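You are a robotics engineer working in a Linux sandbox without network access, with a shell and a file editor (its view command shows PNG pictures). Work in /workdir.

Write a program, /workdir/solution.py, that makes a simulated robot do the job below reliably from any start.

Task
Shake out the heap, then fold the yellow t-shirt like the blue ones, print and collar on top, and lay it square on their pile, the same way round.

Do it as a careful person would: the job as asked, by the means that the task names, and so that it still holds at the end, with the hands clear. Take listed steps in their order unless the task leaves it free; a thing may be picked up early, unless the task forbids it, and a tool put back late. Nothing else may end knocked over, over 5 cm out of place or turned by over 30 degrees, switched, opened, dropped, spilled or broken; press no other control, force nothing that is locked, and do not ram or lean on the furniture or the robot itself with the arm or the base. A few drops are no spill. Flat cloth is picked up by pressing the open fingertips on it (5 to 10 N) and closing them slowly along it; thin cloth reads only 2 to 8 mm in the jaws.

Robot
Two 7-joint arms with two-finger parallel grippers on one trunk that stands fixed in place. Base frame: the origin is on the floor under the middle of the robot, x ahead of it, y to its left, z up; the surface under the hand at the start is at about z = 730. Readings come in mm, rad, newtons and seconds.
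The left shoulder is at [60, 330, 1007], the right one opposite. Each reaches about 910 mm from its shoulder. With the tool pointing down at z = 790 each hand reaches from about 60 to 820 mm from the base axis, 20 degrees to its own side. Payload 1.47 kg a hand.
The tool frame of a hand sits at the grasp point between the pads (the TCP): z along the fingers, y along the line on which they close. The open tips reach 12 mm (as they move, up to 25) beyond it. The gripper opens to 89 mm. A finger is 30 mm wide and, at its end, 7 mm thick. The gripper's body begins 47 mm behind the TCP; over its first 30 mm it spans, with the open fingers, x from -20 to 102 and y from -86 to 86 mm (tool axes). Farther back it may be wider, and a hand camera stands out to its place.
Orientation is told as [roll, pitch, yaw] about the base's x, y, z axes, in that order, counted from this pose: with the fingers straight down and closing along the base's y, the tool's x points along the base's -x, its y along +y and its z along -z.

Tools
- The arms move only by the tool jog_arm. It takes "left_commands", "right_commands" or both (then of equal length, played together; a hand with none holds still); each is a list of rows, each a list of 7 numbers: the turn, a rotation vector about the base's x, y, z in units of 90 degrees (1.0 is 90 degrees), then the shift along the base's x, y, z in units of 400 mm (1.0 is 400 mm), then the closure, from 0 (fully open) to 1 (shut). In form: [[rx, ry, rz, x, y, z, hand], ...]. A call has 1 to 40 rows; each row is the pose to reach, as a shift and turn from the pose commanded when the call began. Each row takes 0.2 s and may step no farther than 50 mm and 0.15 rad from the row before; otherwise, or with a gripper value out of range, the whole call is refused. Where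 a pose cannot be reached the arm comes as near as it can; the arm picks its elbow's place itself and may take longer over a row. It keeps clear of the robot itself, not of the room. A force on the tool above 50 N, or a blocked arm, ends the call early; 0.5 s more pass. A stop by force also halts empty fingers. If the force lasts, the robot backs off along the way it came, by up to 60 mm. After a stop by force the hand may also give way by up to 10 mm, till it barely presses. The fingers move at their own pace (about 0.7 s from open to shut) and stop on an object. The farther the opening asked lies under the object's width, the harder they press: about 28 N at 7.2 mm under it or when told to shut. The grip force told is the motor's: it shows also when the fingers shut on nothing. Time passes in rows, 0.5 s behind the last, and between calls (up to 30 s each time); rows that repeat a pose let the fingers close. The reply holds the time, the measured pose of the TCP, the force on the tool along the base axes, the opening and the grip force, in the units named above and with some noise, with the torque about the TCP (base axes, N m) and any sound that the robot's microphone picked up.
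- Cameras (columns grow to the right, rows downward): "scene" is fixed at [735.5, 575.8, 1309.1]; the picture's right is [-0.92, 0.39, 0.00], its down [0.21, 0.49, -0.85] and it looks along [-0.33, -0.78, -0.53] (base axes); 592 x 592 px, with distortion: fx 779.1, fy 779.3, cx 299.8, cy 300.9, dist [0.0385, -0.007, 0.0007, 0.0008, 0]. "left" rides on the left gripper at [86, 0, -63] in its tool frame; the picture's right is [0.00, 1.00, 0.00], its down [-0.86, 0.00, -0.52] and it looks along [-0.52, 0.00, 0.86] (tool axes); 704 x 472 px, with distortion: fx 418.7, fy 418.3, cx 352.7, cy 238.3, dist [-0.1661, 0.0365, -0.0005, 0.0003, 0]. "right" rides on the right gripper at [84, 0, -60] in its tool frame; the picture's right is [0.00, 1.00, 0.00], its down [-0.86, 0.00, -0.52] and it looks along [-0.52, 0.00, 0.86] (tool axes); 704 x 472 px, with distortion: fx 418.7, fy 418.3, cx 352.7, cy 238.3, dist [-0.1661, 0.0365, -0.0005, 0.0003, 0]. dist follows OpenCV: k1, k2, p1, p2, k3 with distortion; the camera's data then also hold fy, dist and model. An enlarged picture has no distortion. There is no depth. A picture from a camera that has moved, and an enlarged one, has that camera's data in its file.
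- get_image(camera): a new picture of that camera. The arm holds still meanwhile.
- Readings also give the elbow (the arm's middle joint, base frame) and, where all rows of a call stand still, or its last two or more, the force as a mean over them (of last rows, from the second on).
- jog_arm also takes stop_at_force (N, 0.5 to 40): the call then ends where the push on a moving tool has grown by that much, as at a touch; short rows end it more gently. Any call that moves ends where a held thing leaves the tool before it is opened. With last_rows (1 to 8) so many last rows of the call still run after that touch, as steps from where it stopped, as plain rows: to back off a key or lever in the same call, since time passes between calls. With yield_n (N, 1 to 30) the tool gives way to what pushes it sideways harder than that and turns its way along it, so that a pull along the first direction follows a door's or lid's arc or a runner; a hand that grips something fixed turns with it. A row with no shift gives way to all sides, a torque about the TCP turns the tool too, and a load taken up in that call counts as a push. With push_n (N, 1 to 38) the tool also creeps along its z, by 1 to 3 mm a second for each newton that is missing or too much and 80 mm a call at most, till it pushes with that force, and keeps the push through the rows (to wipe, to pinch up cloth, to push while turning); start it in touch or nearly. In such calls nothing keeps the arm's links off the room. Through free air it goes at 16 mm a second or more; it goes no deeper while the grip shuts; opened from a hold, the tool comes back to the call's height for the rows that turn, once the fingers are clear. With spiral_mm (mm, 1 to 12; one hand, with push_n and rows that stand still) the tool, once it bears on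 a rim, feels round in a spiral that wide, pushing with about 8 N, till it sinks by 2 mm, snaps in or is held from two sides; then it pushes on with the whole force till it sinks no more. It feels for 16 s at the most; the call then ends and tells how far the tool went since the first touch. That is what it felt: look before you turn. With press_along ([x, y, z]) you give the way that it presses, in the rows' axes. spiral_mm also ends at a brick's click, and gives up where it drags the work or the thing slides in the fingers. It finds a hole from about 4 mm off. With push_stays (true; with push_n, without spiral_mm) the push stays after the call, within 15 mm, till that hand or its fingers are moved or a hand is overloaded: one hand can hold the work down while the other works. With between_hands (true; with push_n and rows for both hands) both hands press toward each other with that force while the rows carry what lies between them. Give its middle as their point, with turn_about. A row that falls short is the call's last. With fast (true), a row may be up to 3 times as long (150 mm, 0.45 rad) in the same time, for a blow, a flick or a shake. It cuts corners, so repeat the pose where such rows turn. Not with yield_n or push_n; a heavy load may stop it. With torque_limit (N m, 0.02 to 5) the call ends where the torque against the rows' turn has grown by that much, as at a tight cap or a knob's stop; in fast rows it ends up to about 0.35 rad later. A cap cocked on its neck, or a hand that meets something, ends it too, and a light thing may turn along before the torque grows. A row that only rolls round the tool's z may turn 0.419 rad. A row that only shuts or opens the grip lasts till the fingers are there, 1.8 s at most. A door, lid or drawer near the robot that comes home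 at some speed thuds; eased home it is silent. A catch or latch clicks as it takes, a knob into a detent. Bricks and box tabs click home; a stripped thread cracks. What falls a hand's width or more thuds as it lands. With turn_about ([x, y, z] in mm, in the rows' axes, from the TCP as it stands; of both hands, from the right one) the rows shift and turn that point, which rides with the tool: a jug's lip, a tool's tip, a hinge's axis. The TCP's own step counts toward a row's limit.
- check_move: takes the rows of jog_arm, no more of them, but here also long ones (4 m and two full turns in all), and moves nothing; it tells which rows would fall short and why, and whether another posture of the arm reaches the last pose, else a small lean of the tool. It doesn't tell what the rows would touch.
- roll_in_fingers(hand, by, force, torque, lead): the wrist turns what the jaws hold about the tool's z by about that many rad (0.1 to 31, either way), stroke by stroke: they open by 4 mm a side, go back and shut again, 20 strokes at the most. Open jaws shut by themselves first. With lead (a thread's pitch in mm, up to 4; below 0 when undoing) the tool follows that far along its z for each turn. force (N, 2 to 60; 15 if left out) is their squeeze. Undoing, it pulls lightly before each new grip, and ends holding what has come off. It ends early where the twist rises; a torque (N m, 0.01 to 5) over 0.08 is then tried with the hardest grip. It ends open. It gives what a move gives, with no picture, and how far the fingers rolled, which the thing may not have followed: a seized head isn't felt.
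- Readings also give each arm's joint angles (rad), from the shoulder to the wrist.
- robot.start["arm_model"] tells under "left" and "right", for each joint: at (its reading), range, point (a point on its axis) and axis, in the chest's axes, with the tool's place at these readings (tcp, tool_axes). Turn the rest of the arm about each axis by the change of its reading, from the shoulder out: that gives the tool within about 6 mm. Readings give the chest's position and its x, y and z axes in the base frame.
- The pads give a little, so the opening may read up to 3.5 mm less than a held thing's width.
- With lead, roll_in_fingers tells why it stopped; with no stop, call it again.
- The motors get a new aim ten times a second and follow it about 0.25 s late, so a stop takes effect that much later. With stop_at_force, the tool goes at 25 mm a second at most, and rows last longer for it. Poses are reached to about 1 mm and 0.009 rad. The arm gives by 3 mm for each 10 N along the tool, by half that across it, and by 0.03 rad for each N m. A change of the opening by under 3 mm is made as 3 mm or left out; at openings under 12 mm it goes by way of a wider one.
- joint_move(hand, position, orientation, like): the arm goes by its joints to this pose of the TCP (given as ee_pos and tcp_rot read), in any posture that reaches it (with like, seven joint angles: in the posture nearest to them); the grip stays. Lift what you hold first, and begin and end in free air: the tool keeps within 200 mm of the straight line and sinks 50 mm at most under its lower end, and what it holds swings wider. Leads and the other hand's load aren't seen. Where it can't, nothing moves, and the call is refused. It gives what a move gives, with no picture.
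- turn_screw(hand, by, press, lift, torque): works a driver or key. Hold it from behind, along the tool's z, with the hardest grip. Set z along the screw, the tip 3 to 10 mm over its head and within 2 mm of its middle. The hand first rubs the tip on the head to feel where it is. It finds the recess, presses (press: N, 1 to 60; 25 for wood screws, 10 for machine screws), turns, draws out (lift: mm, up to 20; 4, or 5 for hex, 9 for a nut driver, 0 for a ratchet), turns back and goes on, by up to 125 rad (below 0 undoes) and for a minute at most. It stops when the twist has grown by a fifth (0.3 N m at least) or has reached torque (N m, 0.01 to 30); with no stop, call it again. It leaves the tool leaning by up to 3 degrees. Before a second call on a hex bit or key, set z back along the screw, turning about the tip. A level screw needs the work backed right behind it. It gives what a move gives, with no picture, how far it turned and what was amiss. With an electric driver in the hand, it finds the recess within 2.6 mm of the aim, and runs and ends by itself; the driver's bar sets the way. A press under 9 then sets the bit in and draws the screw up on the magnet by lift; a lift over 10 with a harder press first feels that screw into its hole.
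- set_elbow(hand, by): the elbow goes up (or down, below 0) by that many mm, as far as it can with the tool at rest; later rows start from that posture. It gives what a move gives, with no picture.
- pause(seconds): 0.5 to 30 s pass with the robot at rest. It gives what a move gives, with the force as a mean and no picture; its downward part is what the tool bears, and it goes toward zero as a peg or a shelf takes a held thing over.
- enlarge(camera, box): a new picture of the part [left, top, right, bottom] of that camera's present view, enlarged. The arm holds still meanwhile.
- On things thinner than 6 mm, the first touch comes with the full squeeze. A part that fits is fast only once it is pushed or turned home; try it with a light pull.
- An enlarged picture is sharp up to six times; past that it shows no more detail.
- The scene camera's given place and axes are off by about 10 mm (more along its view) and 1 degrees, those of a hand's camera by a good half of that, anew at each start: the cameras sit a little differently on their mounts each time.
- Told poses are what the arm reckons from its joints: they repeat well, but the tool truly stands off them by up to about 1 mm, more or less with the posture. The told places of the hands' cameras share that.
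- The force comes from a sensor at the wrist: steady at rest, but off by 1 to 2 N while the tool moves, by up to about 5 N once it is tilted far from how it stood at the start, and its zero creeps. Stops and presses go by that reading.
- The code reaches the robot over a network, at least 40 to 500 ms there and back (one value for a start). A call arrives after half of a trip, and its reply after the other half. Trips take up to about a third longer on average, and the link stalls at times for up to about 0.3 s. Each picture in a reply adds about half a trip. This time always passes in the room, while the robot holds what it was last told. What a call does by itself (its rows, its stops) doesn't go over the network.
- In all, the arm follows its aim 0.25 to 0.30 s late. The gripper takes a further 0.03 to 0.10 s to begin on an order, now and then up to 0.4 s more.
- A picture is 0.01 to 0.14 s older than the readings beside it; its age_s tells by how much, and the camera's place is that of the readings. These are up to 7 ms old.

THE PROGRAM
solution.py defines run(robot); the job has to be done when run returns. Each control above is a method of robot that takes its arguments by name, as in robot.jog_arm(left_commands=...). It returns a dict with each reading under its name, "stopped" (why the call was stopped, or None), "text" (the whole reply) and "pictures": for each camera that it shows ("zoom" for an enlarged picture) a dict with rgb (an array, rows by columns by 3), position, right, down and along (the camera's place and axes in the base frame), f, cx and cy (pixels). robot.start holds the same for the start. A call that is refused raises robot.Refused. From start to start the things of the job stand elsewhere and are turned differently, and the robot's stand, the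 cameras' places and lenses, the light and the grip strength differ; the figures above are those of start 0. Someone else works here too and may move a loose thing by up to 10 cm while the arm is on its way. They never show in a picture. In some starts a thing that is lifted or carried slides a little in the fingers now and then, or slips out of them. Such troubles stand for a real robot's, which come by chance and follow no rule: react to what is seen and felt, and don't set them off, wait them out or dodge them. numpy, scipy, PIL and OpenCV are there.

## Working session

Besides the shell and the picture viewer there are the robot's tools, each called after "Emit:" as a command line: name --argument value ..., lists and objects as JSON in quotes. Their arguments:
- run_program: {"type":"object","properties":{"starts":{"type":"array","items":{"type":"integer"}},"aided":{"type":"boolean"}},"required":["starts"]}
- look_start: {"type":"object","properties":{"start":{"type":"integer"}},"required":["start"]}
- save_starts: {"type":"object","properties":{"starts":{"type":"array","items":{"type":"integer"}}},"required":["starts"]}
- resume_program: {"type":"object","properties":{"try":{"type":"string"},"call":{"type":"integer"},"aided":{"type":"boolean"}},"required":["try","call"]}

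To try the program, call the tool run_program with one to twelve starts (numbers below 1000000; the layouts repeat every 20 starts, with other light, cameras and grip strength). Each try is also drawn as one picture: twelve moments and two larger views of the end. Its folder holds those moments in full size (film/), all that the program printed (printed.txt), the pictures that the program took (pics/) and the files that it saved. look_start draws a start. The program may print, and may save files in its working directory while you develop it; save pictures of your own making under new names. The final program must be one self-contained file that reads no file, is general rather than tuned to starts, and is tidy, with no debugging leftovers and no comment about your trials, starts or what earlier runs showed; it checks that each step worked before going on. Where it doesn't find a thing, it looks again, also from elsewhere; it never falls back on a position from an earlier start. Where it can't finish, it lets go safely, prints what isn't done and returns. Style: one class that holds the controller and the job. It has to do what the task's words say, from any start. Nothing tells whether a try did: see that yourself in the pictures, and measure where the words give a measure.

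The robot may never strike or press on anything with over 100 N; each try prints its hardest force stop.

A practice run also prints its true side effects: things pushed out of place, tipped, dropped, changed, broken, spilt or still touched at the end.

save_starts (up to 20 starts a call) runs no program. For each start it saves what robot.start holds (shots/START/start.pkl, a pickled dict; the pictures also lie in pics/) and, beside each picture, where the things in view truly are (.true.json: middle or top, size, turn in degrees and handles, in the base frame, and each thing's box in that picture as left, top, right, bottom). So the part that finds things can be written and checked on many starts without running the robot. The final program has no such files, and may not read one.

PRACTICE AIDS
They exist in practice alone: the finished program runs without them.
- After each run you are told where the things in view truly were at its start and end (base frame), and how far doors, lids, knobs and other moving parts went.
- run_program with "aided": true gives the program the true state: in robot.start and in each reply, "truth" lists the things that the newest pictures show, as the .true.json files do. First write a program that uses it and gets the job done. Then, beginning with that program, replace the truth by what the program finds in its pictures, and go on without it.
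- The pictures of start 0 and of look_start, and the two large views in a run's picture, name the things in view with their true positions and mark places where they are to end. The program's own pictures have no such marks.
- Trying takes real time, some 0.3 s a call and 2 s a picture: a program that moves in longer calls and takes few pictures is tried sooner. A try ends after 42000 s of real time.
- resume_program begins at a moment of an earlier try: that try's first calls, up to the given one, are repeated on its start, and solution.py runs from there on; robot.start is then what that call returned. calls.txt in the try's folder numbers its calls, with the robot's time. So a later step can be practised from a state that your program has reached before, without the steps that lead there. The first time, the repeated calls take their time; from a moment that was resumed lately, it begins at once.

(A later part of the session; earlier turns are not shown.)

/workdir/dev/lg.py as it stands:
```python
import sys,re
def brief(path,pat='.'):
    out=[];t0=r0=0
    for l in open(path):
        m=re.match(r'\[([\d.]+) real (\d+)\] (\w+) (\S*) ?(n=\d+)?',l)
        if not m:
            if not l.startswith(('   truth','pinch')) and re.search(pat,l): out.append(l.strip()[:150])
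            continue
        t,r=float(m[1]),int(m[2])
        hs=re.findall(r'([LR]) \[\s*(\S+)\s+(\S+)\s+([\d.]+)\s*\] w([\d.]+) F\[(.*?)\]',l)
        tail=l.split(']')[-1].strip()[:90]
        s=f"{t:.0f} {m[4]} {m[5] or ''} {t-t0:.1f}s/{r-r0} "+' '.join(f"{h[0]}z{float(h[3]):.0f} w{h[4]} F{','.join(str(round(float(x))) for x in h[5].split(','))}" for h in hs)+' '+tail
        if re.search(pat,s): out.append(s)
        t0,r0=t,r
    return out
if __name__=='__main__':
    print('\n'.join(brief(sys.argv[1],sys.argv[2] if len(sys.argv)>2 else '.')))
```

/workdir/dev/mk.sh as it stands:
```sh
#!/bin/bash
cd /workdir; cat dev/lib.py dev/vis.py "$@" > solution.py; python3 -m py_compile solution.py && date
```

```bash
cd /workdir; sed -n '/^def run/,$p' runs/006_start0/solution.py | head -70; for s in 0 2 4; do echo == $s; python3 dev/lg.py runs/006_start$s/log.txt | tail -14 | cut -c1-150; done
```

```text
def run(robot):
    g = Rig(robot)
    t = [t for t in robot.start['truth'] if 'yellow' in t['name']][0]
    k = CENTRES[min(CENTRES, key=lambda c: np.hypot(c[0]-t['centre'][0], c[1]-t['centre'][1]))]
    g.jmove('right', P(450, -450, 1100), [0.2, -0.3, 0, 2.0, 0, 1.3, 0.2])
    c, a, T = things(g, 'before')
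    u = np.array([np.cos(np.radians(a)), np.sin(np.radians(a))]); v = np.array([-u[1], u[0]])
    var = k % 3
    log('variant', var)
    up = lambda p, dz: p+[0, 0, dz, 0, 0, 0]
    shift = np.array([0, 200, 0, 0, 0, 0.])
    if var == 0:
        p = within_reach('right', P(*(c+30*v), 795, 180+a-90))
        g.move(right=[G(up(p, 80), .1), up(p, 5)], step=100)
        g.move(right=up(p, -25), step=8, stop_at_force=4, tag='touch')
        p = g.pose('right')
        g.move(right=[p]*4+[p+shift], step=15, push_n=10, tag='drag')
    elif var == 1:
        p = within_reach('right', P(*(c+(110+8)*v), 750, 180+a-90))
        g.move(right=[G(up(p, 100), .1), up(p, 5)], step=100)
        g.move(right=up(p, -25), step=8, stop_at_force=4, tag='touch')
        p = g.pose('right')
        g.move(right=[p]*4+[p+shift], step=15, push_n=15, tag='drag')
    else:
        p = within_reach('right', P(*(c-(110+25)*v), 736, 180+a-90))
        p[2] = 731+15*np.sin(np.radians(np.linalg.norm(p[4:6])))+45*np.sin(np.radians(abs(p[4:6]@u)))
        log(p)
        g.move(right=[G(up(p, 130), .3), up(p, 30)], step=100)
        g.move(right=[p, p+shift], step=15, tag='drag')
    c2, a2, T = things(g, 'pulled', -560)
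    u = np.array([np.cos(np.radians(a2)), np.sin(np.radians(a2))]); v = np.array([-u[1], u[0]])
    p = P(*(c2+(110+25)*v), 729, 180+a2-90)
    v0 = np.array([-np.sin(np.radians(a)), np.cos(np.radians(a))])
    q = P(*(c+(110+15)*v0), 729, 180+a-90)
    g.move(right=[G(up(p, 130), .1), up(p, 30)], step=100)
    g.move(right=[p, q], step=15, tag='push')
    g.move(right=q+np.r_[20*v0, 20, 0, 0, 0])
    things(g, 'back')
== 0
5  n=5 1.8s/5  
THINGS before [([478.0, -712.0, 772.0], -75.0), ([488.0, -699.0, 750.0], -77.0), ([482.0, -706.0, 735.0], -76.0)]
variant 0
7  n=7 2.2s/8  
10 touch n=4 2.1s/7  stopped in row 4 (right hand): the force on the tool changed by as much as was asked; the 
14 drag n=18 4.3s/30  
16  n=8 2.4s/11  
off right [-2.3  2.3 -4.1  0.2 -0.6 -0.4]
THINGS pulled [([477.0, -514.0, 768.0], -75.0), ([488.0, -507.0, 747.0], -77.0), ([482.0, -706.0, 735.0], -76.0)]
19  n=7 2.8s/11  
20 push n=3 1.2s/6  stops so far: 1, the hardest at 54 N stopped in row 3 (right hand): the force on the tool 
22  n=1 1.4s/9  stops so far: 1, the hardest at 54 N
23  n=8 1.3s/6  stops so far: 1, the hardest at 54 N stopped in row 2 (right hand): the held thing left th
THINGS back [([475.0, -508.0, 767.0], -75.0), ([486.0, -501.0, 746.0], -77.0), ([482.0, -706.0, 735.0], -76.0)]
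== 2
3 right  3.3s/11  
5  n=5 1.9s/5  
THINGS before [([505.0, -743.0, 772.0], -93.0), ([515.0, -743.0, 750.0], -95.0), ([511.0, -739.0, 735.0], -94.0)]
variant 2
[ 501.6 -873.7  732.6   86.     1.2   -1.5]
9  n=9 3.5s/10  
13 drag n=16 3.9s/18  
16  n=9 3.2s/11  
THINGS pulled [([506.0, -553.0, 772.0], -93.0), ([516.0, -554.0, 750.0], -96.0), ([511.0, -549.0, 735.0], -94.0)]
19  n=8 3.1s/10  
23 push n=16 3.9s/19  
24  n=1 1.0s/3  
26  n=9 2.5s/7  
THINGS back [([505.0, -743.0, 772.0], -93.0), ([515.0, -743.0, 750.0], -96.0), ([510.0, -739.0, 735.0], -94.0)]
== 4
3 right  3.4s/11  
6  n=5 2.5s/6  
THINGS before [([527.0, -725.0, 772.0], -69.0), ([535.0, -717.0, 750.0], -71.0), ([530.0, -719.0, 735.0], -70.0)]
variant 1
8  n=6 2.4s/8  
10 touch n=4 2.0s/7  stopped in row 4 (right hand): the force on the tool changed by as much as was asked; the 
12 drag n=18 1.5s/8  stopped in row 4 (right hand): the held thing left the tool; the commanded pose is now the
14  n=7 2.2s/9  
THINGS pulled [([527.0, -725.0, 772.0], -69.0), ([535.0, -717.0, 750.0], -71.0)]
```

```bash
cd /workdir; ls; ls src dev; wc -l src/*; cat src/mk.sh; cat src/a_head.py src/b_arm.py
```

```text
__pycache__
dev
pics
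runs
shots
solution.py
src
start0
v
dev:
dry.py
dry2.py
e1.py
e2.py
e3.py
e4.py
kin.py
lg.py
lib.py
mk.sh
mock.py
pv.py
r.py
reach.py
show.py
st.py
t1.py
t2.py
t3.py
t4.py
t5.py
t6.py
t7.py
t8.py
t9.py
vis.py

src:
a_head.py
b_arm.py
c_vision.py
d_shape.py
e_job.py
f_exp.py
mk.sh
y_dbg.py
z_run.py
   61 src/a_head.py
  111 src/b_arm.py
  235 src/c_vision.py
   78 src/d_shape.py
  334 src/e_job.py
  123 src/f_exp.py
    2 src/mk.sh
   31 src/y_dbg.py
   38 src/z_run.py
 1013 total
#!/bin/bash
cd /workdir/src; cat a_head.py b_arm.py c_vision.py d_shape.py e_job.py "$@" > ../solution.py; python3 -m py_compile ../solution.py && date
"""Shakes out a heaped t-shirt, folds it and lays it on the pile of folded ones.

Lengths are in mm and angles in degrees, in the base frame.
A hand's pose is [x, y, z, heading, lean x, lean y]: the place of the shut fingertips, the way
that the hand's camera stands out, and the way that the fingers lean from straight down.
A place on the shirt is [u, v]: u runs from the top of the collar to the hem, v across.
"""
from itertools import combinations
from types import SimpleNamespace

import cv2
import numpy as np
from scipy import ndimage
from scipy.optimize import least_squares
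from scipy.spatial.transform import Rotation

SIDE = {'left': 1, 'right': -1}
SHOULDER = {hand: np.array([60., 330*side, 1007]) for hand, side in SIDE.items()}
TIP = 24.           # from the TCP to the shut fingertips
WRIST = 271.        # from the fingertips to the wrist's centre
FULL_OPENING = 89.

MAP_CORNER = np.array([1000., 250.])    # far left corner of the overhead map
MAP_SHAPE = (640, 1120)
PIXEL = 1.25

HALF_SHIRT = [(8, 0), (6, 30), (0, 48), (15, 60), (45, 134), (105, 247), (185, 199), (181, 158), (437, 158)]
SHIRT = np.array(HALF_SHIRT+[(u, -v) for u, v in HALF_SHIRT[:0:-1]], float)
SHIRT_LENGTH, HALF_WIDTH = HALF_SHIRT[-1]


# ---------------------------------------------------------------- plane geometry

def unit(vector):
    return np.asarray(vector, float)/max(np.linalg.norm(vector), 1e-9)


def bearing(vector):
    return np.degrees(np.arctan2(vector[1], vector[0]))


def toward(angle):
    return np.array([np.cos(np.radians(angle)), np.sin(np.radians(angle))])


def wrap(angle):
    return (angle+180) % 360-180


def distance(a, b):
    return np.linalg.norm(np.subtract(a, b), axis=-1)


def to_local(frame, points):
    """Points of the table as seen in a frame [x, y, bearing of its u axis]."""
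    return (points-frame[:2])@np.array([toward(frame[2]), toward(frame[2]+90)]).T


def to_table(frame, points):
    return frame[:2]+np.asarray(points, float)@np.array([toward(frame[2]), toward(frame[2]+90)])


# ---------------------------------------------------------------- poses and reach

def pose_at(place, height, heading=0., lean=0.):
    """A pose whose fingers lean toward the heading, so that the camera is on top."""
    return np.r_[place[:2], height, heading, lean*toward(heading)]


def shifted(pose, shift=(0, 0), rise=0.):
    return pose+np.r_[shift, rise, np.zeros(len(pose)-3)]


def opened(pose, opening):
    return np.r_[pose[:6], opening]


def turn_of(pose):
    tilt = Rotation.from_rotvec([pose[5], -pose[4], 0], degrees=True)
    return tilt*Rotation.from_euler('z', 180+pose[3], degrees=True)


def finger_way(poses):
    lean = np.radians(poses[..., 4:6])
    size = np.linalg.norm(lean, axis=-1, keepdims=True)
    return np.concatenate([lean*np.sinc(size/np.pi), -np.cos(size)], -1)


def tcp_of(pose):
    return pose[:3]-TIP*finger_way(pose)


def view_from(x, y, z, heading=0.):
    """The pose in which a hand's camera looks straight down from that point."""
    pose = pose_at([0, 0], 0, heading, 31)
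    pose[:3] = np.array([x, y, z])-turn_of(pose).apply([-85, 0, 61+TIP])
    return pose


def reachable(hand, poses):
    way = finger_way(poses)
    arm = poses[..., :3]-WRIST*way-SHOULDER[hand]
    along = (arm*way).sum(-1)
    return np.hypot(np.linalg.norm(arm-along[..., None]*way, axis=-1)-76, along) < 618


def within_reach(hand, pose):
    """The pose, leaning away from the shoulder as far as is needed to reach it."""
    arm = pose[:3]-SHOULDER[hand]
    full = unit(arm[:2])*(np.degrees(np.arctan2(np.linalg.norm(arm[:2]), -arm[2]))-20)
    trials = np.tile(pose, (26, 1))
    trials[:, 4:6] += np.linspace(0, 1, 26)[:, None]*(full-pose[4:6])
    good = reachable(hand, trials)
    return trials[good.argmax() if good.any() else -1]


def pinch_options(hand, place, out, height, turn=0.):
    """The poses that can pinch at a place, and their costs.

    The fingers stand level and best close square to the direction out. The wrist keeps
    room for a later turn.
    """
    outward = bearing(place-SHOULDER[hand][:2])
    poses, costs = [], []
    for askew in range(-180, 180, 15):
        heading = outward+wrap(out+askew-outward)
        if abs(heading-outward) > 135 or abs(heading+turn+20*SIDE[hand]) > 125:
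            continue
        for lean in (0, 8, 16, 24, 32, 40, 48):
            tip = place+7*toward(heading)*(lean > 0)
            poses.append(pose_at(tip, height+15*np.sin(np.radians(lean)), heading, lean))
            costs.append(min(abs(askew), 180-abs(askew))+lean+0.05*abs(heading-outward))
    poses = np.reshape(poses, (-1, 6))
    good = reachable(hand, poses)
    return poses[good], np.array(costs)[good]


def hands_clear(left, right):
    """For all pairs of poses, whether the grippers, their cameras and the arms stay apart."""
    bulk, arms = [], []
    for hand, poses in (('left', left), ('right', right)):
        way = finger_way(poses)
        out = at_height(toward(poses[:, 3]).T, 0)
        out -= way*(out*way).sum(1)[:, None]
        body = poses[:, :3]-85*way
        bulk.append(np.stack([body, body-90*way, body+85*out/np.linalg.norm(out, axis=1)[:, None]], 1))
        wrist = (poses[:, :3]-WRIST*way)[:, None, :2]
        arms.append(wrist+np.linspace(0, 0.7, 6)[:, None]*(SHOULDER[hand][:2]-wrist))
    radii = np.array([72, 55, 35])
    apart = distance(bulk[0][:, None, :, None], bulk[1][None, :, None]) > radii[:, None]+radii
    return apart.all((2, 3)) & (distance(arms[0][:, None, :, None], arms[1][None, :, None]) > 140).all((2, 3))


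def pinch_pair(first, second, height, square_up=False):
    """The best poses for pinching two (place, out) holds, one with each hand, or None.

    With square_up, the hands will afterwards be turned to stand side by side.
    """
    best, least = None, np.inf
    for left, right in ((first, second), (second, first)):
        turn = wrap(90-bearing(left[0]-right[0]))
        if abs(turn) > 115:
            continue
        (lefts, left_costs), (rights, right_costs) = (
            pinch_options(hand, *hold, height, turn*square_up) for hand, hold in (('left', left), ('right', right)))
        if len(lefts) and len(rights):
            costs = np.where(hands_clear(lefts, rights), left_costs[:, None]+right_costs+0.2*abs(turn), np.inf)
            i, j = np.unravel_index(costs.argmin(), costs.shape)
            if costs[i, j] < least:
                best, least = {'left': lefts[i], 'right': rights[j]}, costs[i, j]
    return best
```

```bash
cd /workdir; cat src/c_vision.py src/d_shape.py
```

```text
# ---------------------------------------------------------------- cameras

def camera_axes(picture):
    return np.array([picture['right'], picture['down'], picture['along']], float)


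def remount(picture, error):
    """The picture with its camera shifted and turned by a mounting error (camera axes)."""
    axes = camera_axes(picture)
    right, down, along = Rotation.from_rotvec(error[3:]).as_matrix().T@axes
    return {**picture, 'position': picture['position']+error[:3]@axes, 'right': right, 'down': down, 'along': along}


def project(picture, points):
    local = (np.asarray(points, float)-picture['position'])@camera_axes(picture).T
    depth = np.maximum(local[..., 2], 1e-3)
    x, y = local[..., 0]/depth, local[..., 1]/depth
    k1, k2, p1, p2, k3 = picture.get('dist', [0]*5)
    r2 = np.minimum(x*x+y*y, 4)
    gain = 1+r2*(k1+r2*(k2+r2*k3))
    column = picture['f']*(x*gain+2*p1*x*y+p2*(r2+2*x*x))+picture['cx']
    row = picture.get('fy', picture['f'])*(y*gain+p1*(r2+2*y*y)+2*p2*x*y)+picture['cy']
    return np.where((r2 < 4)[..., None], np.stack([column, row], -1), -1e4)


def on_plane(picture, rays, height):
    """Where rays, given in the camera's axes, meet a level plane."""
    ways = rays@camera_axes(picture)
    return picture['position'][:2]+ways[:, :2]*(height-picture['position'][2])/ways[:, 2:]


def map_to_table(cells):
    """From [row, column] of the overhead map to [x, y]."""
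    return MAP_CORNER-np.asarray(cells, float)*PIXEL


def at_height(points, height):
    return np.concatenate([points, np.full(np.shape(points)[:-1]+(1,), height)], -1)


def overhead(picture, height):
    """The picture redrawn as a map of a level plane."""
    grid = map_to_table(np.moveaxis(np.indices(np.array(MAP_SHAPE)//8+1)*8, 0, -1))
    coarse = project(picture, at_height(grid, height)).astype(np.float32)
    rows, columns = np.indices(MAP_SHAPE, np.float32)/8
    source = cv2.remap(coarse, columns, rows, cv2.INTER_LINEAR)
    return cv2.remap(picture['rgb'], source, None, cv2.INTER_CUBIC)


def sample(image, points):
    """The values of an overhead map at points of the table."""
    cells = np.moveaxis((MAP_CORNER-points)/PIXEL, -1, 0)
    return ndimage.map_coordinates(image, cells, order=1, mode='nearest')


def matching_rays(pictures, table):
    """For each pair of pictures, the rays to the spots that both show."""
    sift = cv2.SIFT_create(contrastThreshold=0.015, edgeThreshold=8)
    found = []
    for picture in pictures:
        top = overhead(picture, table+30)
        lit = (cv2.blur(top.max(2), (5, 5)) > 45).astype(np.uint8)
        lit[map_to_table(np.arange(MAP_SHAPE[0])[:, None])[:, 0] < 300] = 0
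        spots, looks = sift.detectAndCompute(cv2.cvtColor(top, cv2.COLOR_RGB2GRAY), lit)
        places = map_to_table(np.reshape([spot.pt[::-1] for spot in spots], (-1, 2)))
        found.append((places, (at_height(places, table+30)-picture['position'])@camera_axes(picture).T, looks))
    pairs = []
    for i, j in combinations(range(len(pictures)), 2):
        (places_i, rays_i, looks_i), (places_j, rays_j, looks_j) = found[i], found[j]
        if min(len(places_i), len(places_j)) < 4:
            continue
        near = (distance(places_i[:, None], places_j[None]) < 70).astype(np.uint8)
        hits = np.array([(m[0].queryIdx, m[0].trainIdx)
                         for m in cv2.BFMatcher().knnMatch(looks_i, looks_j, 2, mask=near)
                         if len(m) == 2 and m[0].distance < min(0.65*m[1].distance, 220)])
        if len(hits) > 3:
            pairs.append((i, j, rays_i[hits[:, 0]], rays_j[hits[:, 1]]))
    return pairs


def mounting_error(pictures, table):
    """How a hand's camera sits off its told place, from overlapping pictures of the table."""
    pairs = matching_rays(pictures, table)
    if not pairs:
        return np.zeros(6)
    spread = np.array([5, 5, 5, .01, .01, .01])

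    def misses(guess):
        cameras = [remount(picture, guess*spread) for picture in pictures]
        gaps = [0.7*guess]
        for i, j, rays_i, rays_j in pairs:
            across = np.cross(rays_i@camera_axes(cameras[i]), rays_j@camera_axes(cameras[j]))
            gaps.append(across@(cameras[i]['position']-cameras[j]['position'])/np.linalg.norm(across, axis=1))
        return np.concatenate(gaps)

    guess = np.zeros(6)
    for scale in (6, 2, 0.8):
        guess = least_squares(misses, guess, loss='cauchy', f_scale=scale).x
    error = guess*spread
    cameras = [remount(picture, error) for picture in pictures]
    rises = []
    for i, j, rays_i, rays_j in pairs:
        rise, miss = crossing_height(cameras[i], rays_i, cameras[j], rays_j, table)
        rises += list(rise[(miss < 2) & (np.abs(rise) < 16)])
    if len(rises) > 20:
        error[2] += np.median(rises)
    return error


def crossing_height(first, first_rays, second, second_rays, level):
    """How far above a level the rays of two cameras cross, and by how much they miss each other."""
    gap, raised = (on_plane(first, first_rays, z)-on_plane(second, second_rays, z) for z in (level, level+1))
    slope = raised-gap
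    rise = -(gap*slope).sum(1)/(slope*slope).sum(1)
    return rise, np.linalg.norm(gap+rise[:, None]*slope, axis=1)


# ---------------------------------------------------------------- finding cloth

def disc(radius):
    size = 2*round(radius/PIXEL)+1
    return cv2.getStructuringElement(cv2.MORPH_ELLIPSE, (size, size))


def table_colour(top):
    return np.median(top[::4, ::4][top[::4, ::4].max(2) > 80], axis=0)


def colour_masks(image, wood):
    """The yellow, blue, pink and teal parts of a picture, judged against the table's colour."""
    smooth = cv2.GaussianBlur(image.astype(np.float32), (0, 0), 0.8)+1
    red, green, blue = np.moveaxis(smooth/(wood/wood.max()).astype(np.float32), -1, 0)
    lit = smooth.max(2) > 30
    paleness = blue/np.minimum(red, green)
    sure = lit & (paleness < 0.6) & (green > 0.75*red)
    limit = (1+np.median(paleness[sure]))/2 if sure.any() else 0
    return SimpleNamespace(
        yellow=lit & (paleness < limit) & (green > 0.7*red),
        blue=lit & (blue > 1.7*red) & (blue > 1.6*green),
        pink=lit & (green < 0.72*red) & (blue > 1.25*green),
        teal=lit & (green > 1.35*red) & (blue < 1.6*green))


def find_cloth(top, wood, colour):
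    """The largest patch of cloth of that colour in an overhead map, or None."""
    masks = colour_masks(top, wood)
    cloth = cv2.morphologyEx(getattr(masks, colour).astype(np.uint8), cv2.MORPH_OPEN, disc(1.5))
    printed = (masks.pink | masks.teal) & (cv2.dilate(cloth, np.ones((31, 31), np.uint8)) > 0)
    cloth = cv2.morphologyEx(cloth | printed, cv2.MORPH_CLOSE, disc(3))
    outlines = cv2.findContours(cloth, cv2.RETR_EXTERNAL, cv2.CHAIN_APPROX_NONE)[0]
    outline = max(outlines, key=cv2.contourArea, default=None)
    if outline is None or cv2.contourArea(outline)*PIXEL**2 < 8000:
        return None
    mask = cv2.drawContours(np.zeros_like(cloth), [outline], 0, 1, cv2.FILLED)
    edge = even_loop(map_to_table(outline[:, 0, ::-1]))
    along = np.roll(edge, -4, 0)-np.roll(edge, 4, 0)
    inward = np.c_[-along[:, 1], along[:, 0]]/np.maximum(np.linalg.norm(along, axis=1), 1e-6)[:, None]
    shade = np.log(top[..., :2].sum(2, dtype=np.float32)+10)
    return SimpleNamespace(
        top=top, mask=mask, edge=edge, inward=inward, area=mask.sum()*PIXEL**2,
        points=map_to_table(np.argwhere(mask[::2, ::2])*2),
        pink=map_to_table(np.argwhere(masks.pink & (mask > 0))),
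        printed=map_to_table(np.argwhere(printed & (mask > 0))),
        lines=cv2.GaussianBlur(shade, (0, 0), 3.5/PIXEL)-cv2.GaussianBlur(shade, (0, 0), 1.2/PIXEL))


def even_loop(points):
    """A closed outline, smoothed, running anticlockwise in steps of 2 mm."""
    if cv2.contourArea(points.astype(np.float32), True) < 0:
        points = points[::-1]
    points = ndimage.gaussian_filter1d(points, 1.5, axis=0, mode='wrap')
    points = np.r_[points, points[:1]]
    run = np.r_[0, np.cumsum(distance(points[1:], points[:-1]))]
    steps = np.arange(0, run[-1], 2)
    return np.stack([np.interp(steps, run, column) for column in points.T], -1)


def find_corners(cloth):
    """The outline's corners: their place, their way out and how much of a circle round them is cloth."""
    kernel = disc(30).astype(np.float32)
    fill = sample(cv2.filter2D(cloth.mask.astype(np.float32), -1, kernel/kernel.sum()), cloth.edge)
    corners = []
    for i in np.flatnonzero((fill == ndimage.minimum_filter1d(fill, 25, mode='wrap')) & (fill < 0.41)):
        tip = cloth.edge[i]
        out = tip-cloth.points[distance(cloth.points, tip) < 45].mean(0)
        corners.append(SimpleNamespace(index=i, tip=tip, out=bearing(out), fill=fill[i]))
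    return corners


def find_stitching(cloth):
    """For each point of the outline, whether a hem's line of stitches runs just inside it."""
    depths = np.arange(9, 19)
    darkness = sample(cloth.lines, cloth.edge[:, None]+cloth.inward[:, None]*depths[:, None])
    return ndimage.uniform_filter1d(darkness, 9, axis=0, mode='wrap').max(1) > 0.028


def find_hems(cloth, corners, stitched):
    """The straight, stitched stretches of the outline, as (length, first corner, last corner)."""
    hems = []
    for pair in combinations(corners, 2):
        for first, last in (pair, pair[::-1]):
            part = (first.index+np.arange((last.index-first.index) % len(cloth.edge))) % len(cloth.edge)
            length = distance(first.tip, last.tip)
            bow = np.abs(to_local(np.r_[first.tip, bearing(last.tip-first.tip)], cloth.edge[part])[:, 1]).max()
            if 50 < length < 345 and bow < 6+0.07*length and stitched[part[5:-5]].mean() > 0.65:
                hems.append((length, first, last))
    return sorted(hems, key=lambda hem: -hem[0])


def fit_shirt(cloth):
    """The frame in which the pattern of a flat shirt best fits the outline."""
    margin = np.array([200, 400])
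    drawing = cv2.polylines(np.ones((850, 800), np.uint8), [np.int32(SHIRT+margin)[:, ::-1].copy()], True, 0)
    gaps = cv2.distanceTransform(drawing, cv2.DIST_L2, 5)
    edge = cloth.edge[::3]

    def misses(frame):
        return ndimage.map_coordinates(gaps, (to_local(frame, edge)+margin).T, order=1, mode='nearest')

    guesses = [np.r_[cloth.points.mean(0)-205*toward(angle), angle] for angle in range(0, 360, 10)]
    fits = []
    for frame in sorted(guesses, key=lambda frame: np.minimum(misses(frame), 40).mean())[:4]:
        for scale in (15, 4):
            fit = least_squares(misses, frame, loss='cauchy', f_scale=scale, x_scale=[1, 1, .2], max_nfev=25)
            frame = fit.x
        fits.append(fit)
    return min(fits, key=lambda fit: fit.cost).x


def extents(points, axis, stations):
    """How far the points reach, both ways, along one axis at given stations of the other."""
    reach = [points[np.abs(points[:, 1-axis]-station) < 3, axis] for station in stations]
    return np.array([(part.min(), part.max()) if len(part) else (np.inf, -np.inf) for part in reach]).T


def hold_at(cloth, tip, inset=16):
    """Where to pinch a tip of the outline, and the way in which the tip points."""
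    out = bearing(tip-cloth.points[distance(cloth.points, tip) < 45].mean(0))
    return tip-inset*toward(out), out


def farthest(cloth, frame, way, between=(-np.inf, np.inf)):
    """The point of the outline that lies farthest along a way of the frame, within a range of u."""
    local = to_local(frame, cloth.edge)
    inside = (local[:, 0] > between[0]) & (local[:, 0] < between[1])
    return cloth.edge[np.where(inside, local@way, -np.inf).argmax()]


def read_shirt(cloth):
    """How nearly the cloth lies as a flat shirt does, or None where it doesn't look like one."""
    if cloth.area < 85000:
        return None
    frame = fit_shirt(cloth)
    local = to_local(frame, cloth.edge)
    across = np.array([-125, -90, -48, 0, 48, 90, 125])
    tops, _ = extents(local, 0, across)
    shoulders = np.abs(tops-np.interp(np.abs(across), *np.array(HALF_SHIRT[:6]).T[::-1]))
    if np.median(shoulders[[0, 1, 5, 6]]) > 10 or shoulders[2:5].max() > 35:
        return None
    _, hem = extents(local, 0, np.arange(-120, 121, 30))
    low, high = extents(local, 1, np.arange(220, 371, 30))
    shirt = SimpleNamespace(frame=frame, face_up=len(cloth.printed) > 60)
    shirt.sleeves = [farthest(cloth, frame, [-0.25, side], (0, 230)) for side in (1, -1)]
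    shirt.hem = [farthest(cloth, frame, [1, side], (280, 480)) for side in (1, -1)]
    corners = to_local(frame, np.array(shirt.hem))
    shirt.hem_good = hem.min() > 380 and np.ptp(hem) < 45 and corners[0, 1]-corners[1, 1] > 262
    shirt.flat = bool(shirt.hem_good and shoulders.max() < 22
                      and (high-low).min() > 285 and np.abs(np.r_[low, high]).max() < HALF_WIDTH+25
                      and np.abs(to_local(frame, np.array(shirt.sleeves))[:, 1]).min() > 178)
    return shirt


def read_box(cloth, heading):
    """The rectangle that a folded thing fills. Its frame lies in its middle, u near the heading."""
    angle = cv2.minAreaRect(cloth.edge.astype(np.float32))[2]
    frame = np.r_[cloth.points.mean(0), heading+(angle-heading+45) % 90-45]
    for _ in range(2):
        local = to_local(frame, cloth.edge)
        stations = [np.linspace(*np.percentile(to_local(frame, cloth.points)[:, axis], [12, 88]), 12) for axis in (0, 1)]
        sides, ends = extents(local, 1, stations[0]), extents(local, 0, stations[1])
        limits = np.array([np.median(ends, axis=1), np.median(sides, axis=1)])
        slope = np.median([(side[6:]-side[:6])/(stations[0][6]-stations[0][0]) for side in sides])
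        frame = np.r_[to_table(frame, limits.mean(1)), frame[2]+np.degrees(np.arctan(slope))]
    size = np.ptp(limits, axis=1)
    return SimpleNamespace(frame=frame, size=size, fill=cloth.area/size.prod(),
                           sticking_out=(np.abs(to_local(frame, cloth.edge))-size/2).max())


def spreading_holds(cloth, last_held):
    """Pairs of tips by which to spread the cloth, the most promising first, as (tip, tip, whole hem)."""
    corners = find_corners(cloth)
    stitched = find_stitching(cloth)
    hems = find_hems(cloth, corners, stitched)
    cuffs = [(a, b) for length, a, b in hems if length < 115 and max(a.fill, b.fill) < 0.35]
    bottom = next(((length, a, b) for length, a, b in hems if length > 140), None)
    on_hem = {corner.index for corner in corners
              if any(stitched.take(corner.index+way*np.arange(5, 20), mode='wrap').mean() > 0.7 for way in (1, -1))}
    ranked = []
    for a, b in combinations(corners, 2):
        ends = {a.index, b.index}
        score = distance(a.tip, b.tip)+sum(250*(0.4-c.fill)+50*(c.index in on_hem) for c in (a, b))
        whole_hem = bool(bottom and bottom[0] > 262 and ends == {c.index for c in bottom[1:]})
        score += 1000*whole_hem
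        if bottom and bottom[0] <= 262:
            for cuff in cuffs:
                sleeve = max(cuff, key=lambda c: distance(c.tip, cloth.points.mean(0)))
                score += 300*(ends == {sleeve.index, min(bottom[1:], key=lambda c: distance(c.tip, sleeve.tip)).index})
        if len(last_held) == 2 and all(distance(last_held, c.tip).min() < 90 for c in (a, b)):
            score -= 300+1000*whole_hem
        ranked.append((score, a.tip, b.tip, whole_hem))
    return [entry[1:] for entry in sorted(ranked, key=lambda entry: -entry[0])]
```

```bash
cd /workdir; cat src/e_job.py
```

```text
# ---------------------------------------------------------------- the job

class ShirtFolder:
    TABLE = 730.
    PARK = {'left': pose_at([400, 380], 1050, 70), 'right': pose_at([450, -250], 1100)}
    OVER_WORK = view_from(480, -200, 1450)
    OVER_PILE = view_from(500, -700, 1350)
    NEAR, FAR = 345., 735.      # the lines between which the shirt is laid out
    PINCH = 32.                 # the opening with which cloth is pinched
    MOST_SPREADS = 9

    def __init__(self, robot):
        self.robot = robot
        self.state = robot.start
        self.opening = dict.fromkeys(SIDE, FULL_OPENING)
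        self.mount = np.zeros(6)
        self.wood = None
        self.last_held = []

    # ------------------------------------------------------------ moving

    def pose(self, hand):
        turn = Rotation.from_euler('xyz', self.state[hand+'_tcp_rot'])
        way = turn.apply([0, 0, -1])
        lean = np.degrees(np.arccos(min(-way[2], 1)))*unit(way[:2])
        tip = self.state[hand+'_ee_pos']+TIP*way
        heading = (turn_of([0, 0, 0, 0, *lean]).inv()*turn).as_rotvec(degrees=True)[2]
        outward = bearing(tip-SHOULDER[hand])
        return np.r_[tip, outward+wrap(heading-outward), lean]

    def holds(self, hand):
        return self.opening[hand] == 0 and self.state[hand+'_gripper_width'] > 1

    def move(self, paths, step=45, **options):
        """Take the hands together through their waypoints: poses, with or without an opening.

        Step is the length of a row, for all waypoints or for each. True if nothing stopped the move.
        """
        count = len(next(iter(paths.values())))
        steps = np.broadcast_to(step, count)
        rows = {hand: [opened(self.pose(hand), self.opening[hand])] for hand in paths}
        for k in range(count):
            legs = {hand: (rows[hand][-1], within_reach(hand, np.r_[path[k], rows[hand][-1][6]][:7]))
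                    for hand, path in paths.items()}
            parts = 1
            for start, end in legs.values():
                tilt, spin = np.radians(distance(start[4:6], end[4:6])), np.radians(end[3]-start[3])
                parts = max(parts, (distance(start[:3], end[:3])+TIP*tilt)/steps[k],
                            np.hypot(tilt, spin)/(0.0027*max(steps[k], 45)))
            for hand, (start, end) in legs.items():
                rows[hand] += [opened(row, end[6]) for row in np.linspace(start, end, int(np.ceil(parts))+1)[1:]]
        if steps.max() > 46:
            options['fast'] = True
        for first in range(1, len(rows[hand]), 40):
            if not self.send({hand: rows[hand][first:first+40] for hand in rows}, options):
                return False
        return True

    def send(self, rows, options):
        commands = {}
        for hand, poses in rows.items():
            now = self.pose(hand)
            commands[hand+'_commands'] = [
                [*(turn_of(pose)*turn_of(now).inv()).as_rotvec(degrees=True)/90,
                 *(tcp_of(pose)-tcp_of(now))/400, 1-pose[6]/FULL_OPENING] for pose in poses]
        self.state = self.robot.jog_arm(**commands, **options)
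        for hand, poses in rows.items():
            width = self.state[hand+'_gripper_width']
            if not self.state['stopped']:
                self.opening[hand] = poses[-1][6]
            elif width > 20 or self.opening[hand]:
                self.opening[hand] = min(width, FULL_OPENING)
        return not self.state['stopped'] and 'out of reach' not in self.state['text']

    def retire(self, right):
        """Park the left hand and take the right one, open, to a pose."""
        paths = {}
        for hand, goal in (('left', self.PARK['left']), ('right', right)):
            now = self.pose(hand)
            paths[hand] = [shifted(now, rise=max(self.TABLE+170-now[2], 0)), opened(goal, FULL_OPENING), goal, goal]
        self.move(paths, 140)

    def pinch(self, poses, opening=None):
        """Press the open fingertips on the cloth and shut them. True if every hand has cloth."""
        opening = opening or self.PINCH
        above = {hand: [opened(shifted(pose, rise=140), opening)]+2*[shifted(pose, rise=45)]
                 for hand, pose in poses.items()}
        down = {hand: [shifted(pose, rise=8), pose, pose]+[opened(pose, width) for width in self.closing(opening)]
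                for hand, pose in poses.items()}
        return self.move(above, 120) and self.move(down, 20) and all(map(self.holds, poses))

    def closing(self, opening):
        return [opening/2, 0]

    def letting_go(self, pose, opening=None):
        """The waypoints that leave cloth at a pose."""
        return [pose, pose, opened(pose, opening or self.PINCH), shifted(pose, rise=40)]

    def put_down(self):
        """Lay down whatever the hands still hold, and let go."""
        paths = {}
        for hand in filter(self.holds, SIDE):
            pose = self.pose(hand)
            if pose[2] > self.TABLE+250:
                pose[:2] = self.NEAR+40, np.clip(pose[1], -440, 50)
            pose[2] = min(pose[2], self.TABLE+(15 if pose[1] > -450 else 90))
            paths[hand] = self.letting_go(pose)
        if paths:
            self.move(paths, 80)
        self.move({hand: [opened(self.pose(hand), max(self.opening[hand], self.PINCH))] for hand in SIDE})
        self.last_held = []

    # ------------------------------------------------------------ looking

    def picture(self, box=None):
        if box is None:
            return remount(self.robot.get_image(camera='right')['pictures']['right'], self.mount)
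        return remount(self.robot.enlarge(camera='right', box=box)['pictures']['zoom'], self.mount)

    def get_ready(self):
        """Turn the wrists to the middle of their range, and learn how the right hand's camera sits."""
        for hand, pose in self.PARK.items():
            self.state = self.robot.joint_move(
                hand=hand, position=list(tcp_of(pose)), orientation=list(turn_of(pose).as_euler('xyz')),
                like=[0.1, -0.3, 0, 2.0, 0, 1.3, np.radians(pose[3])])
        pictures = []
        for view in ((500, -620, 1150), (500, -700, 1230, -75), (500, -430, 1400), (520, -170, 1230, 65)):
            self.move({'right': 2*[view_from(*view)]}, 100)
            pictures.append(self.picture())
        self.mount = mounting_error(pictures, self.TABLE)

    def look(self, colour, height, views):
        """The cloth of that colour, seen closely from the first of the views that shows it, or None."""
        for view in views:
            self.retire(view)
            picture = self.picture()
            top = overhead(picture, height)
            self.wood = table_colour(top)
            cloth = find_cloth(top, self.wood, colour)
            if cloth:
                spots = project(picture, at_height(cloth.edge, height))
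                last = np.tile(picture['rgb'].shape[1::-1], 2)-1
                picture = self.picture(np.clip(np.r_[spots.min(0)-20, spots.max(0)+20], 0, last).astype(int).tolist())
                cloth = find_cloth(overhead(picture, height), self.wood, colour)
            if cloth:
                cloth.picture = picture
                return cloth
        return None

    def look_at_work(self, thickness=5):
        return self.look('yellow', self.TABLE+thickness, [self.OVER_WORK, view_from(600, -400, 1450), self.OVER_PILE])

    def front_faces_away(self, middle):
        """Whether the fixed camera sees the print on the far side of the shirt that hangs at that point."""
        picture = self.robot.get_image(camera='scene')['pictures']['scene']
        masks = colour_masks(picture['rgb'], table_colour(overhead(picture, self.TABLE)))
        among_yellow = cv2.morphologyEx(masks.yellow.astype(np.uint8), cv2.MORPH_CLOSE, np.ones((61, 61), np.uint8))
        spots = np.argwhere((masks.pink | masks.teal) & (among_yellow > 0))[:, ::-1]
        return (distance(spots, project(picture, middle)) < 120).sum() > 40

    def find_pile(self):
        """The pile's rectangle, with u running from the collar to the fold, and its height; or None."""
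        first = self.look('blue', self.TABLE+50, [self.OVER_PILE, view_from(500, -450, 1400), view_from(600, -800, 1300)])
        if first is None:
            return None
        middle = first.points.mean(0)
        height = self.TABLE+50
        seen = [self.look('blue', height, [view_from(*middle+shift, 1200)]) for shift in ([-40, 160], [-20, 0])]
        if not all(cloth and len(cloth.pink) > 50 for cloth in seen):
            return None
        rays = [(at_height(cloth.pink.mean(0), height)-cloth.picture['position'])[None]@camera_axes(cloth.picture).T
                for cloth in seen]
        height += crossing_height(seen[0].picture, rays[0], seen[1].picture, rays[1], height)[0][0]
        cloth = find_cloth(overhead(seen[1].picture, height), self.wood, 'blue')
        pile = max((read_box(cloth, heading) for heading in (0, 90)), key=lambda box: box.size[0])
        if to_local(pile.frame, cloth.printed.mean(0))[0] < 0:
            pile.frame[2] += 180
        along = to_local(pile.frame, cloth.edge)[:, 0]
        pile.frame[:2] = to_table(pile.frame, [(along.min()+along.max())/2, 0])
        pile.size[0], pile.height = np.ptp(along), height+4
        return pile

    # ------------------------------------------------------------ shaking out

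    def on_table(self, tip):
        return tip[0] > 285 and tip[1] < 115

    def shake(self, cloth):
        """Lift the cloth by one tip, shake it and draw it out along the table."""
        tips = [corner.tip for corner in sorted(find_corners(cloth), key=lambda corner: corner.fill)]
        for tip in tips+[cloth.edge[distance(cloth.edge, [500, -200]).argmin()]]:
            poses, costs = pinch_options('right', *hold_at(cloth, tip, 20), self.TABLE)
            if self.on_table(tip) and len(poses):
                break
        else:
            return False
        high = pose_at([560, -150], self.TABLE+590, 20, 50)
        swings = [shifted(high, [0, 58*way], 40*way) for way in (1, 1, -1, -1, 1, 1, -1, -1, 1)]
        path = [high, *swings, shifted(high, [30, 200], -20), *self.letting_go(pose_at([400, -440], self.TABLE+12, -70))]
        self.last_held = []
        return (self.pinch({'right': poses[costs.argmin()]})
                and self.move({'right': path}, [110]+9*[149]+[110]+4*[90]))

    def spread(self, poses, whole_hem, front_away=None):
        """Lift the cloth by two tips, pull it taut and fling it out; by the hem, face down."""
        if not self.pinch(poses, self.hem_pinch if whole_hem else None):
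            return False
        line = poses['left'][:2]-poses['right'][:2]
        span, turn = np.linalg.norm(line), wrap(90-bearing(line))
        centre = -140 if whole_hem else -195

        def abreast(x, height, lean, span):
            return {hand: np.r_[x, centre+SIDE[hand]*span/2, self.TABLE+height, poses[hand][3]+turn, lean, 0]
                    for hand in SIDE}

        def along(stages):
            return {hand: [stage[hand] for stage in stages] for hand in SIDE}

        start, hang = (poses['left']+poses['right'])/2, 420
        halfway = {hand: np.r_[(start[:2]+[hang, centre])/2+SIDE[hand]*span/2*toward(90-turn/2),
                               self.TABLE+280, poses[hand][3]+turn/2, poses[hand][4:6]/2] for hand in SIDE}
        if not self.move(along([halfway, abreast(hang, 490, 25, span)]), 100):
            return False
        self.move(along([abreast(hang, 490, 25, span+220)]), 10, stop_at_force=4)
        if not all(map(self.holds, SIDE)):
            return False
        span = self.pose('left')[1]-self.pose('right')[1]-10
        if whole_hem and front_away is None:
            front_away = self.front_faces_away([hang, centre, self.TABLE+220])
        if whole_hem and front_away:
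            swing = [(740, 500, 50), (740, 500, 50), (740, 500, 50), (420, 500, 20), (440, 310, 15), (560, 100, 5)]
            steps = [60, 60, 60, 149, 149, 149]
            end = abreast(self.FAR, 10, 0, span-6)
        else:
            swing = [] if whole_hem else [(480+60*way, 500+35*way, 25) for way in (1, 1, -1, -1, 1, 1, -1)]
            swing += [(400, 490, 25), (770, 520, 55), (720, 310, 40), (560, 100, 15)]
            steps = len(swing)*[149]
            end = abreast(self.NEAR, 10, 0, span-6)
        paths = along([abreast(*stage, span) for stage in swing])
        self.last_held = [pose[:2] for pose in end.values()]
        return self.move({hand: paths[hand]+self.hem_release(end[hand], whole_hem) for hand in SIDE}, steps+5*[65])

    hem_pinch = 32

    def hem_release(self, pose, whole_hem):
        return self.letting_go(pose)+[shifted(pose, rise=90)]

    def hem_holds(self, cloth, a, b):
        return hold_at(cloth, a), hold_at(cloth, b)

    def open_further(self, cloth, shirt, hem_again):
        """Make the move that promises most toward a flat shirt. True if it was made by the hem."""
        choices = spreading_holds(cloth, self.last_held)
        if shirt and shirt.hem_good and (shirt.flat or not hem_again):
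            choices.insert(0, (*shirt.hem, True))
        elif shirt and cloth.area > 100000:
            choices.insert(0, (*shirt.sleeves, False))
        for a, b, whole_hem in choices[:5]:
            holds = self.hem_holds(cloth, a, b) if whole_hem else (hold_at(cloth, a, 20), hold_at(cloth, b, 20))
            poses = self.on_table(a) and self.on_table(b) and pinch_pair(*holds, self.TABLE, True)
            if poses:
                front_away = None
                if shirt and whole_hem:
                    body = cloth.points.mean(0)-poses['right'][:2]
                    top_away = body@toward(bearing(poses['left']-poses['right'])-90) > 0
                    front_away = top_away == shirt.face_up
                if not self.spread(poses, whole_hem, front_away):
                    self.put_down()
                return whole_hem
        if not self.shake(cloth):
            self.put_down()
        return False

    def lay_flat(self, shake_first=True):
        """Shake the shirt out till it lies flat and face down. Gives the cloth and the shirt, or None."""
        by_hem = 0
        for count in range(self.MOST_SPREADS):
            cloth = self.look_at_work()
            if cloth is None:
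                return None
            shirt = read_shirt(cloth)
            if shirt and self.good_enough(shirt, count) and not shirt.face_up and all(self.side_poses(cloth, shirt, side) for side in (0, 1)):
                return cloth, shirt
            if count == 0 and shake_first:
                if not self.shake(cloth):
                    self.put_down()
            else:
                by_hem = by_hem+1 if self.open_further(cloth, shirt, by_hem > 1) else 0
        return None

    # ------------------------------------------------------------ folding

    def fold_over(self, poses, crease, allowance, landing):
        """Pinch, and carry the pinched points over a line, given as a frame whose u axis points across it."""
        if not self.pinch(poses):
            return False
        paths = {}
        for hand, pose in poses.items():
            reach = -to_local(crease, pose[:2])[0]
            end = shifted(pose, (2*reach-allowance)*toward(crease[2]), landing)
            paths[hand] = [shifted(pose, reach*toward(crease[2]), 0.8*reach), *self.letting_go(end)]
        return self.move(paths, 40)

    def side_poses(self, cloth, shirt, side):
        return pinch_pair(hold_at(cloth, shirt.sleeves[side]), hold_at(cloth, shirt.hem[side]), self.TABLE)

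    def fold_sides(self, cloth, shirt, width):
        """Fold both sides in, with their sleeves. Gives the strip that is left, or None."""
        for side, sign in enumerate((1, -1)):
            crease = np.r_[to_table(shirt.frame, [0, sign*width/2]), shirt.frame[2]-90*sign]
            shirt.sleeves[side] = farthest(cloth, shirt.frame, [-0.25, sign], (0, 230))
            shirt.hem[side] = farthest(cloth, shirt.frame, [1, sign], (280, 480))
            poses = self.side_poses(cloth, shirt, side)
            if not (poses and self.fold_over(poses, crease, 20, 13)):
                return None
            cloth = self.look_at_work(8)
            if cloth is None:
                return None
        return cloth

    def fold_in_half(self, cloth, shirt, length):
        """Fold the hem's half of the strip onto the collar's. Gives the packet, or None."""
        strip = read_box(cloth, shirt.frame[2])
        local = to_local(strip.frame, cloth.edge)
        across = np.array([1, -1])*max(strip.size[1]/2-20, 75-10*self.along_hem)
        _, hem = extents(local, 0, np.clip(across, -strip.size[1]/2+22, strip.size[1]/2-22))
        holds = [(to_table(strip.frame, [u-10-4*self.along_hem, v]), strip.frame[2]+90*self.along_hem) for u, v in zip(hem, across)]
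        poses = np.isfinite(hem).all() and pinch_pair(*holds, self.TABLE)
        crease = np.r_[to_table(strip.frame, [local[:, 0].min()+length-4, 0]), strip.frame[2]+180]
        if not (poses and self.fold_over(poses, crease, 28, 24)):
            return None
        return self.look_at_work(16)
```

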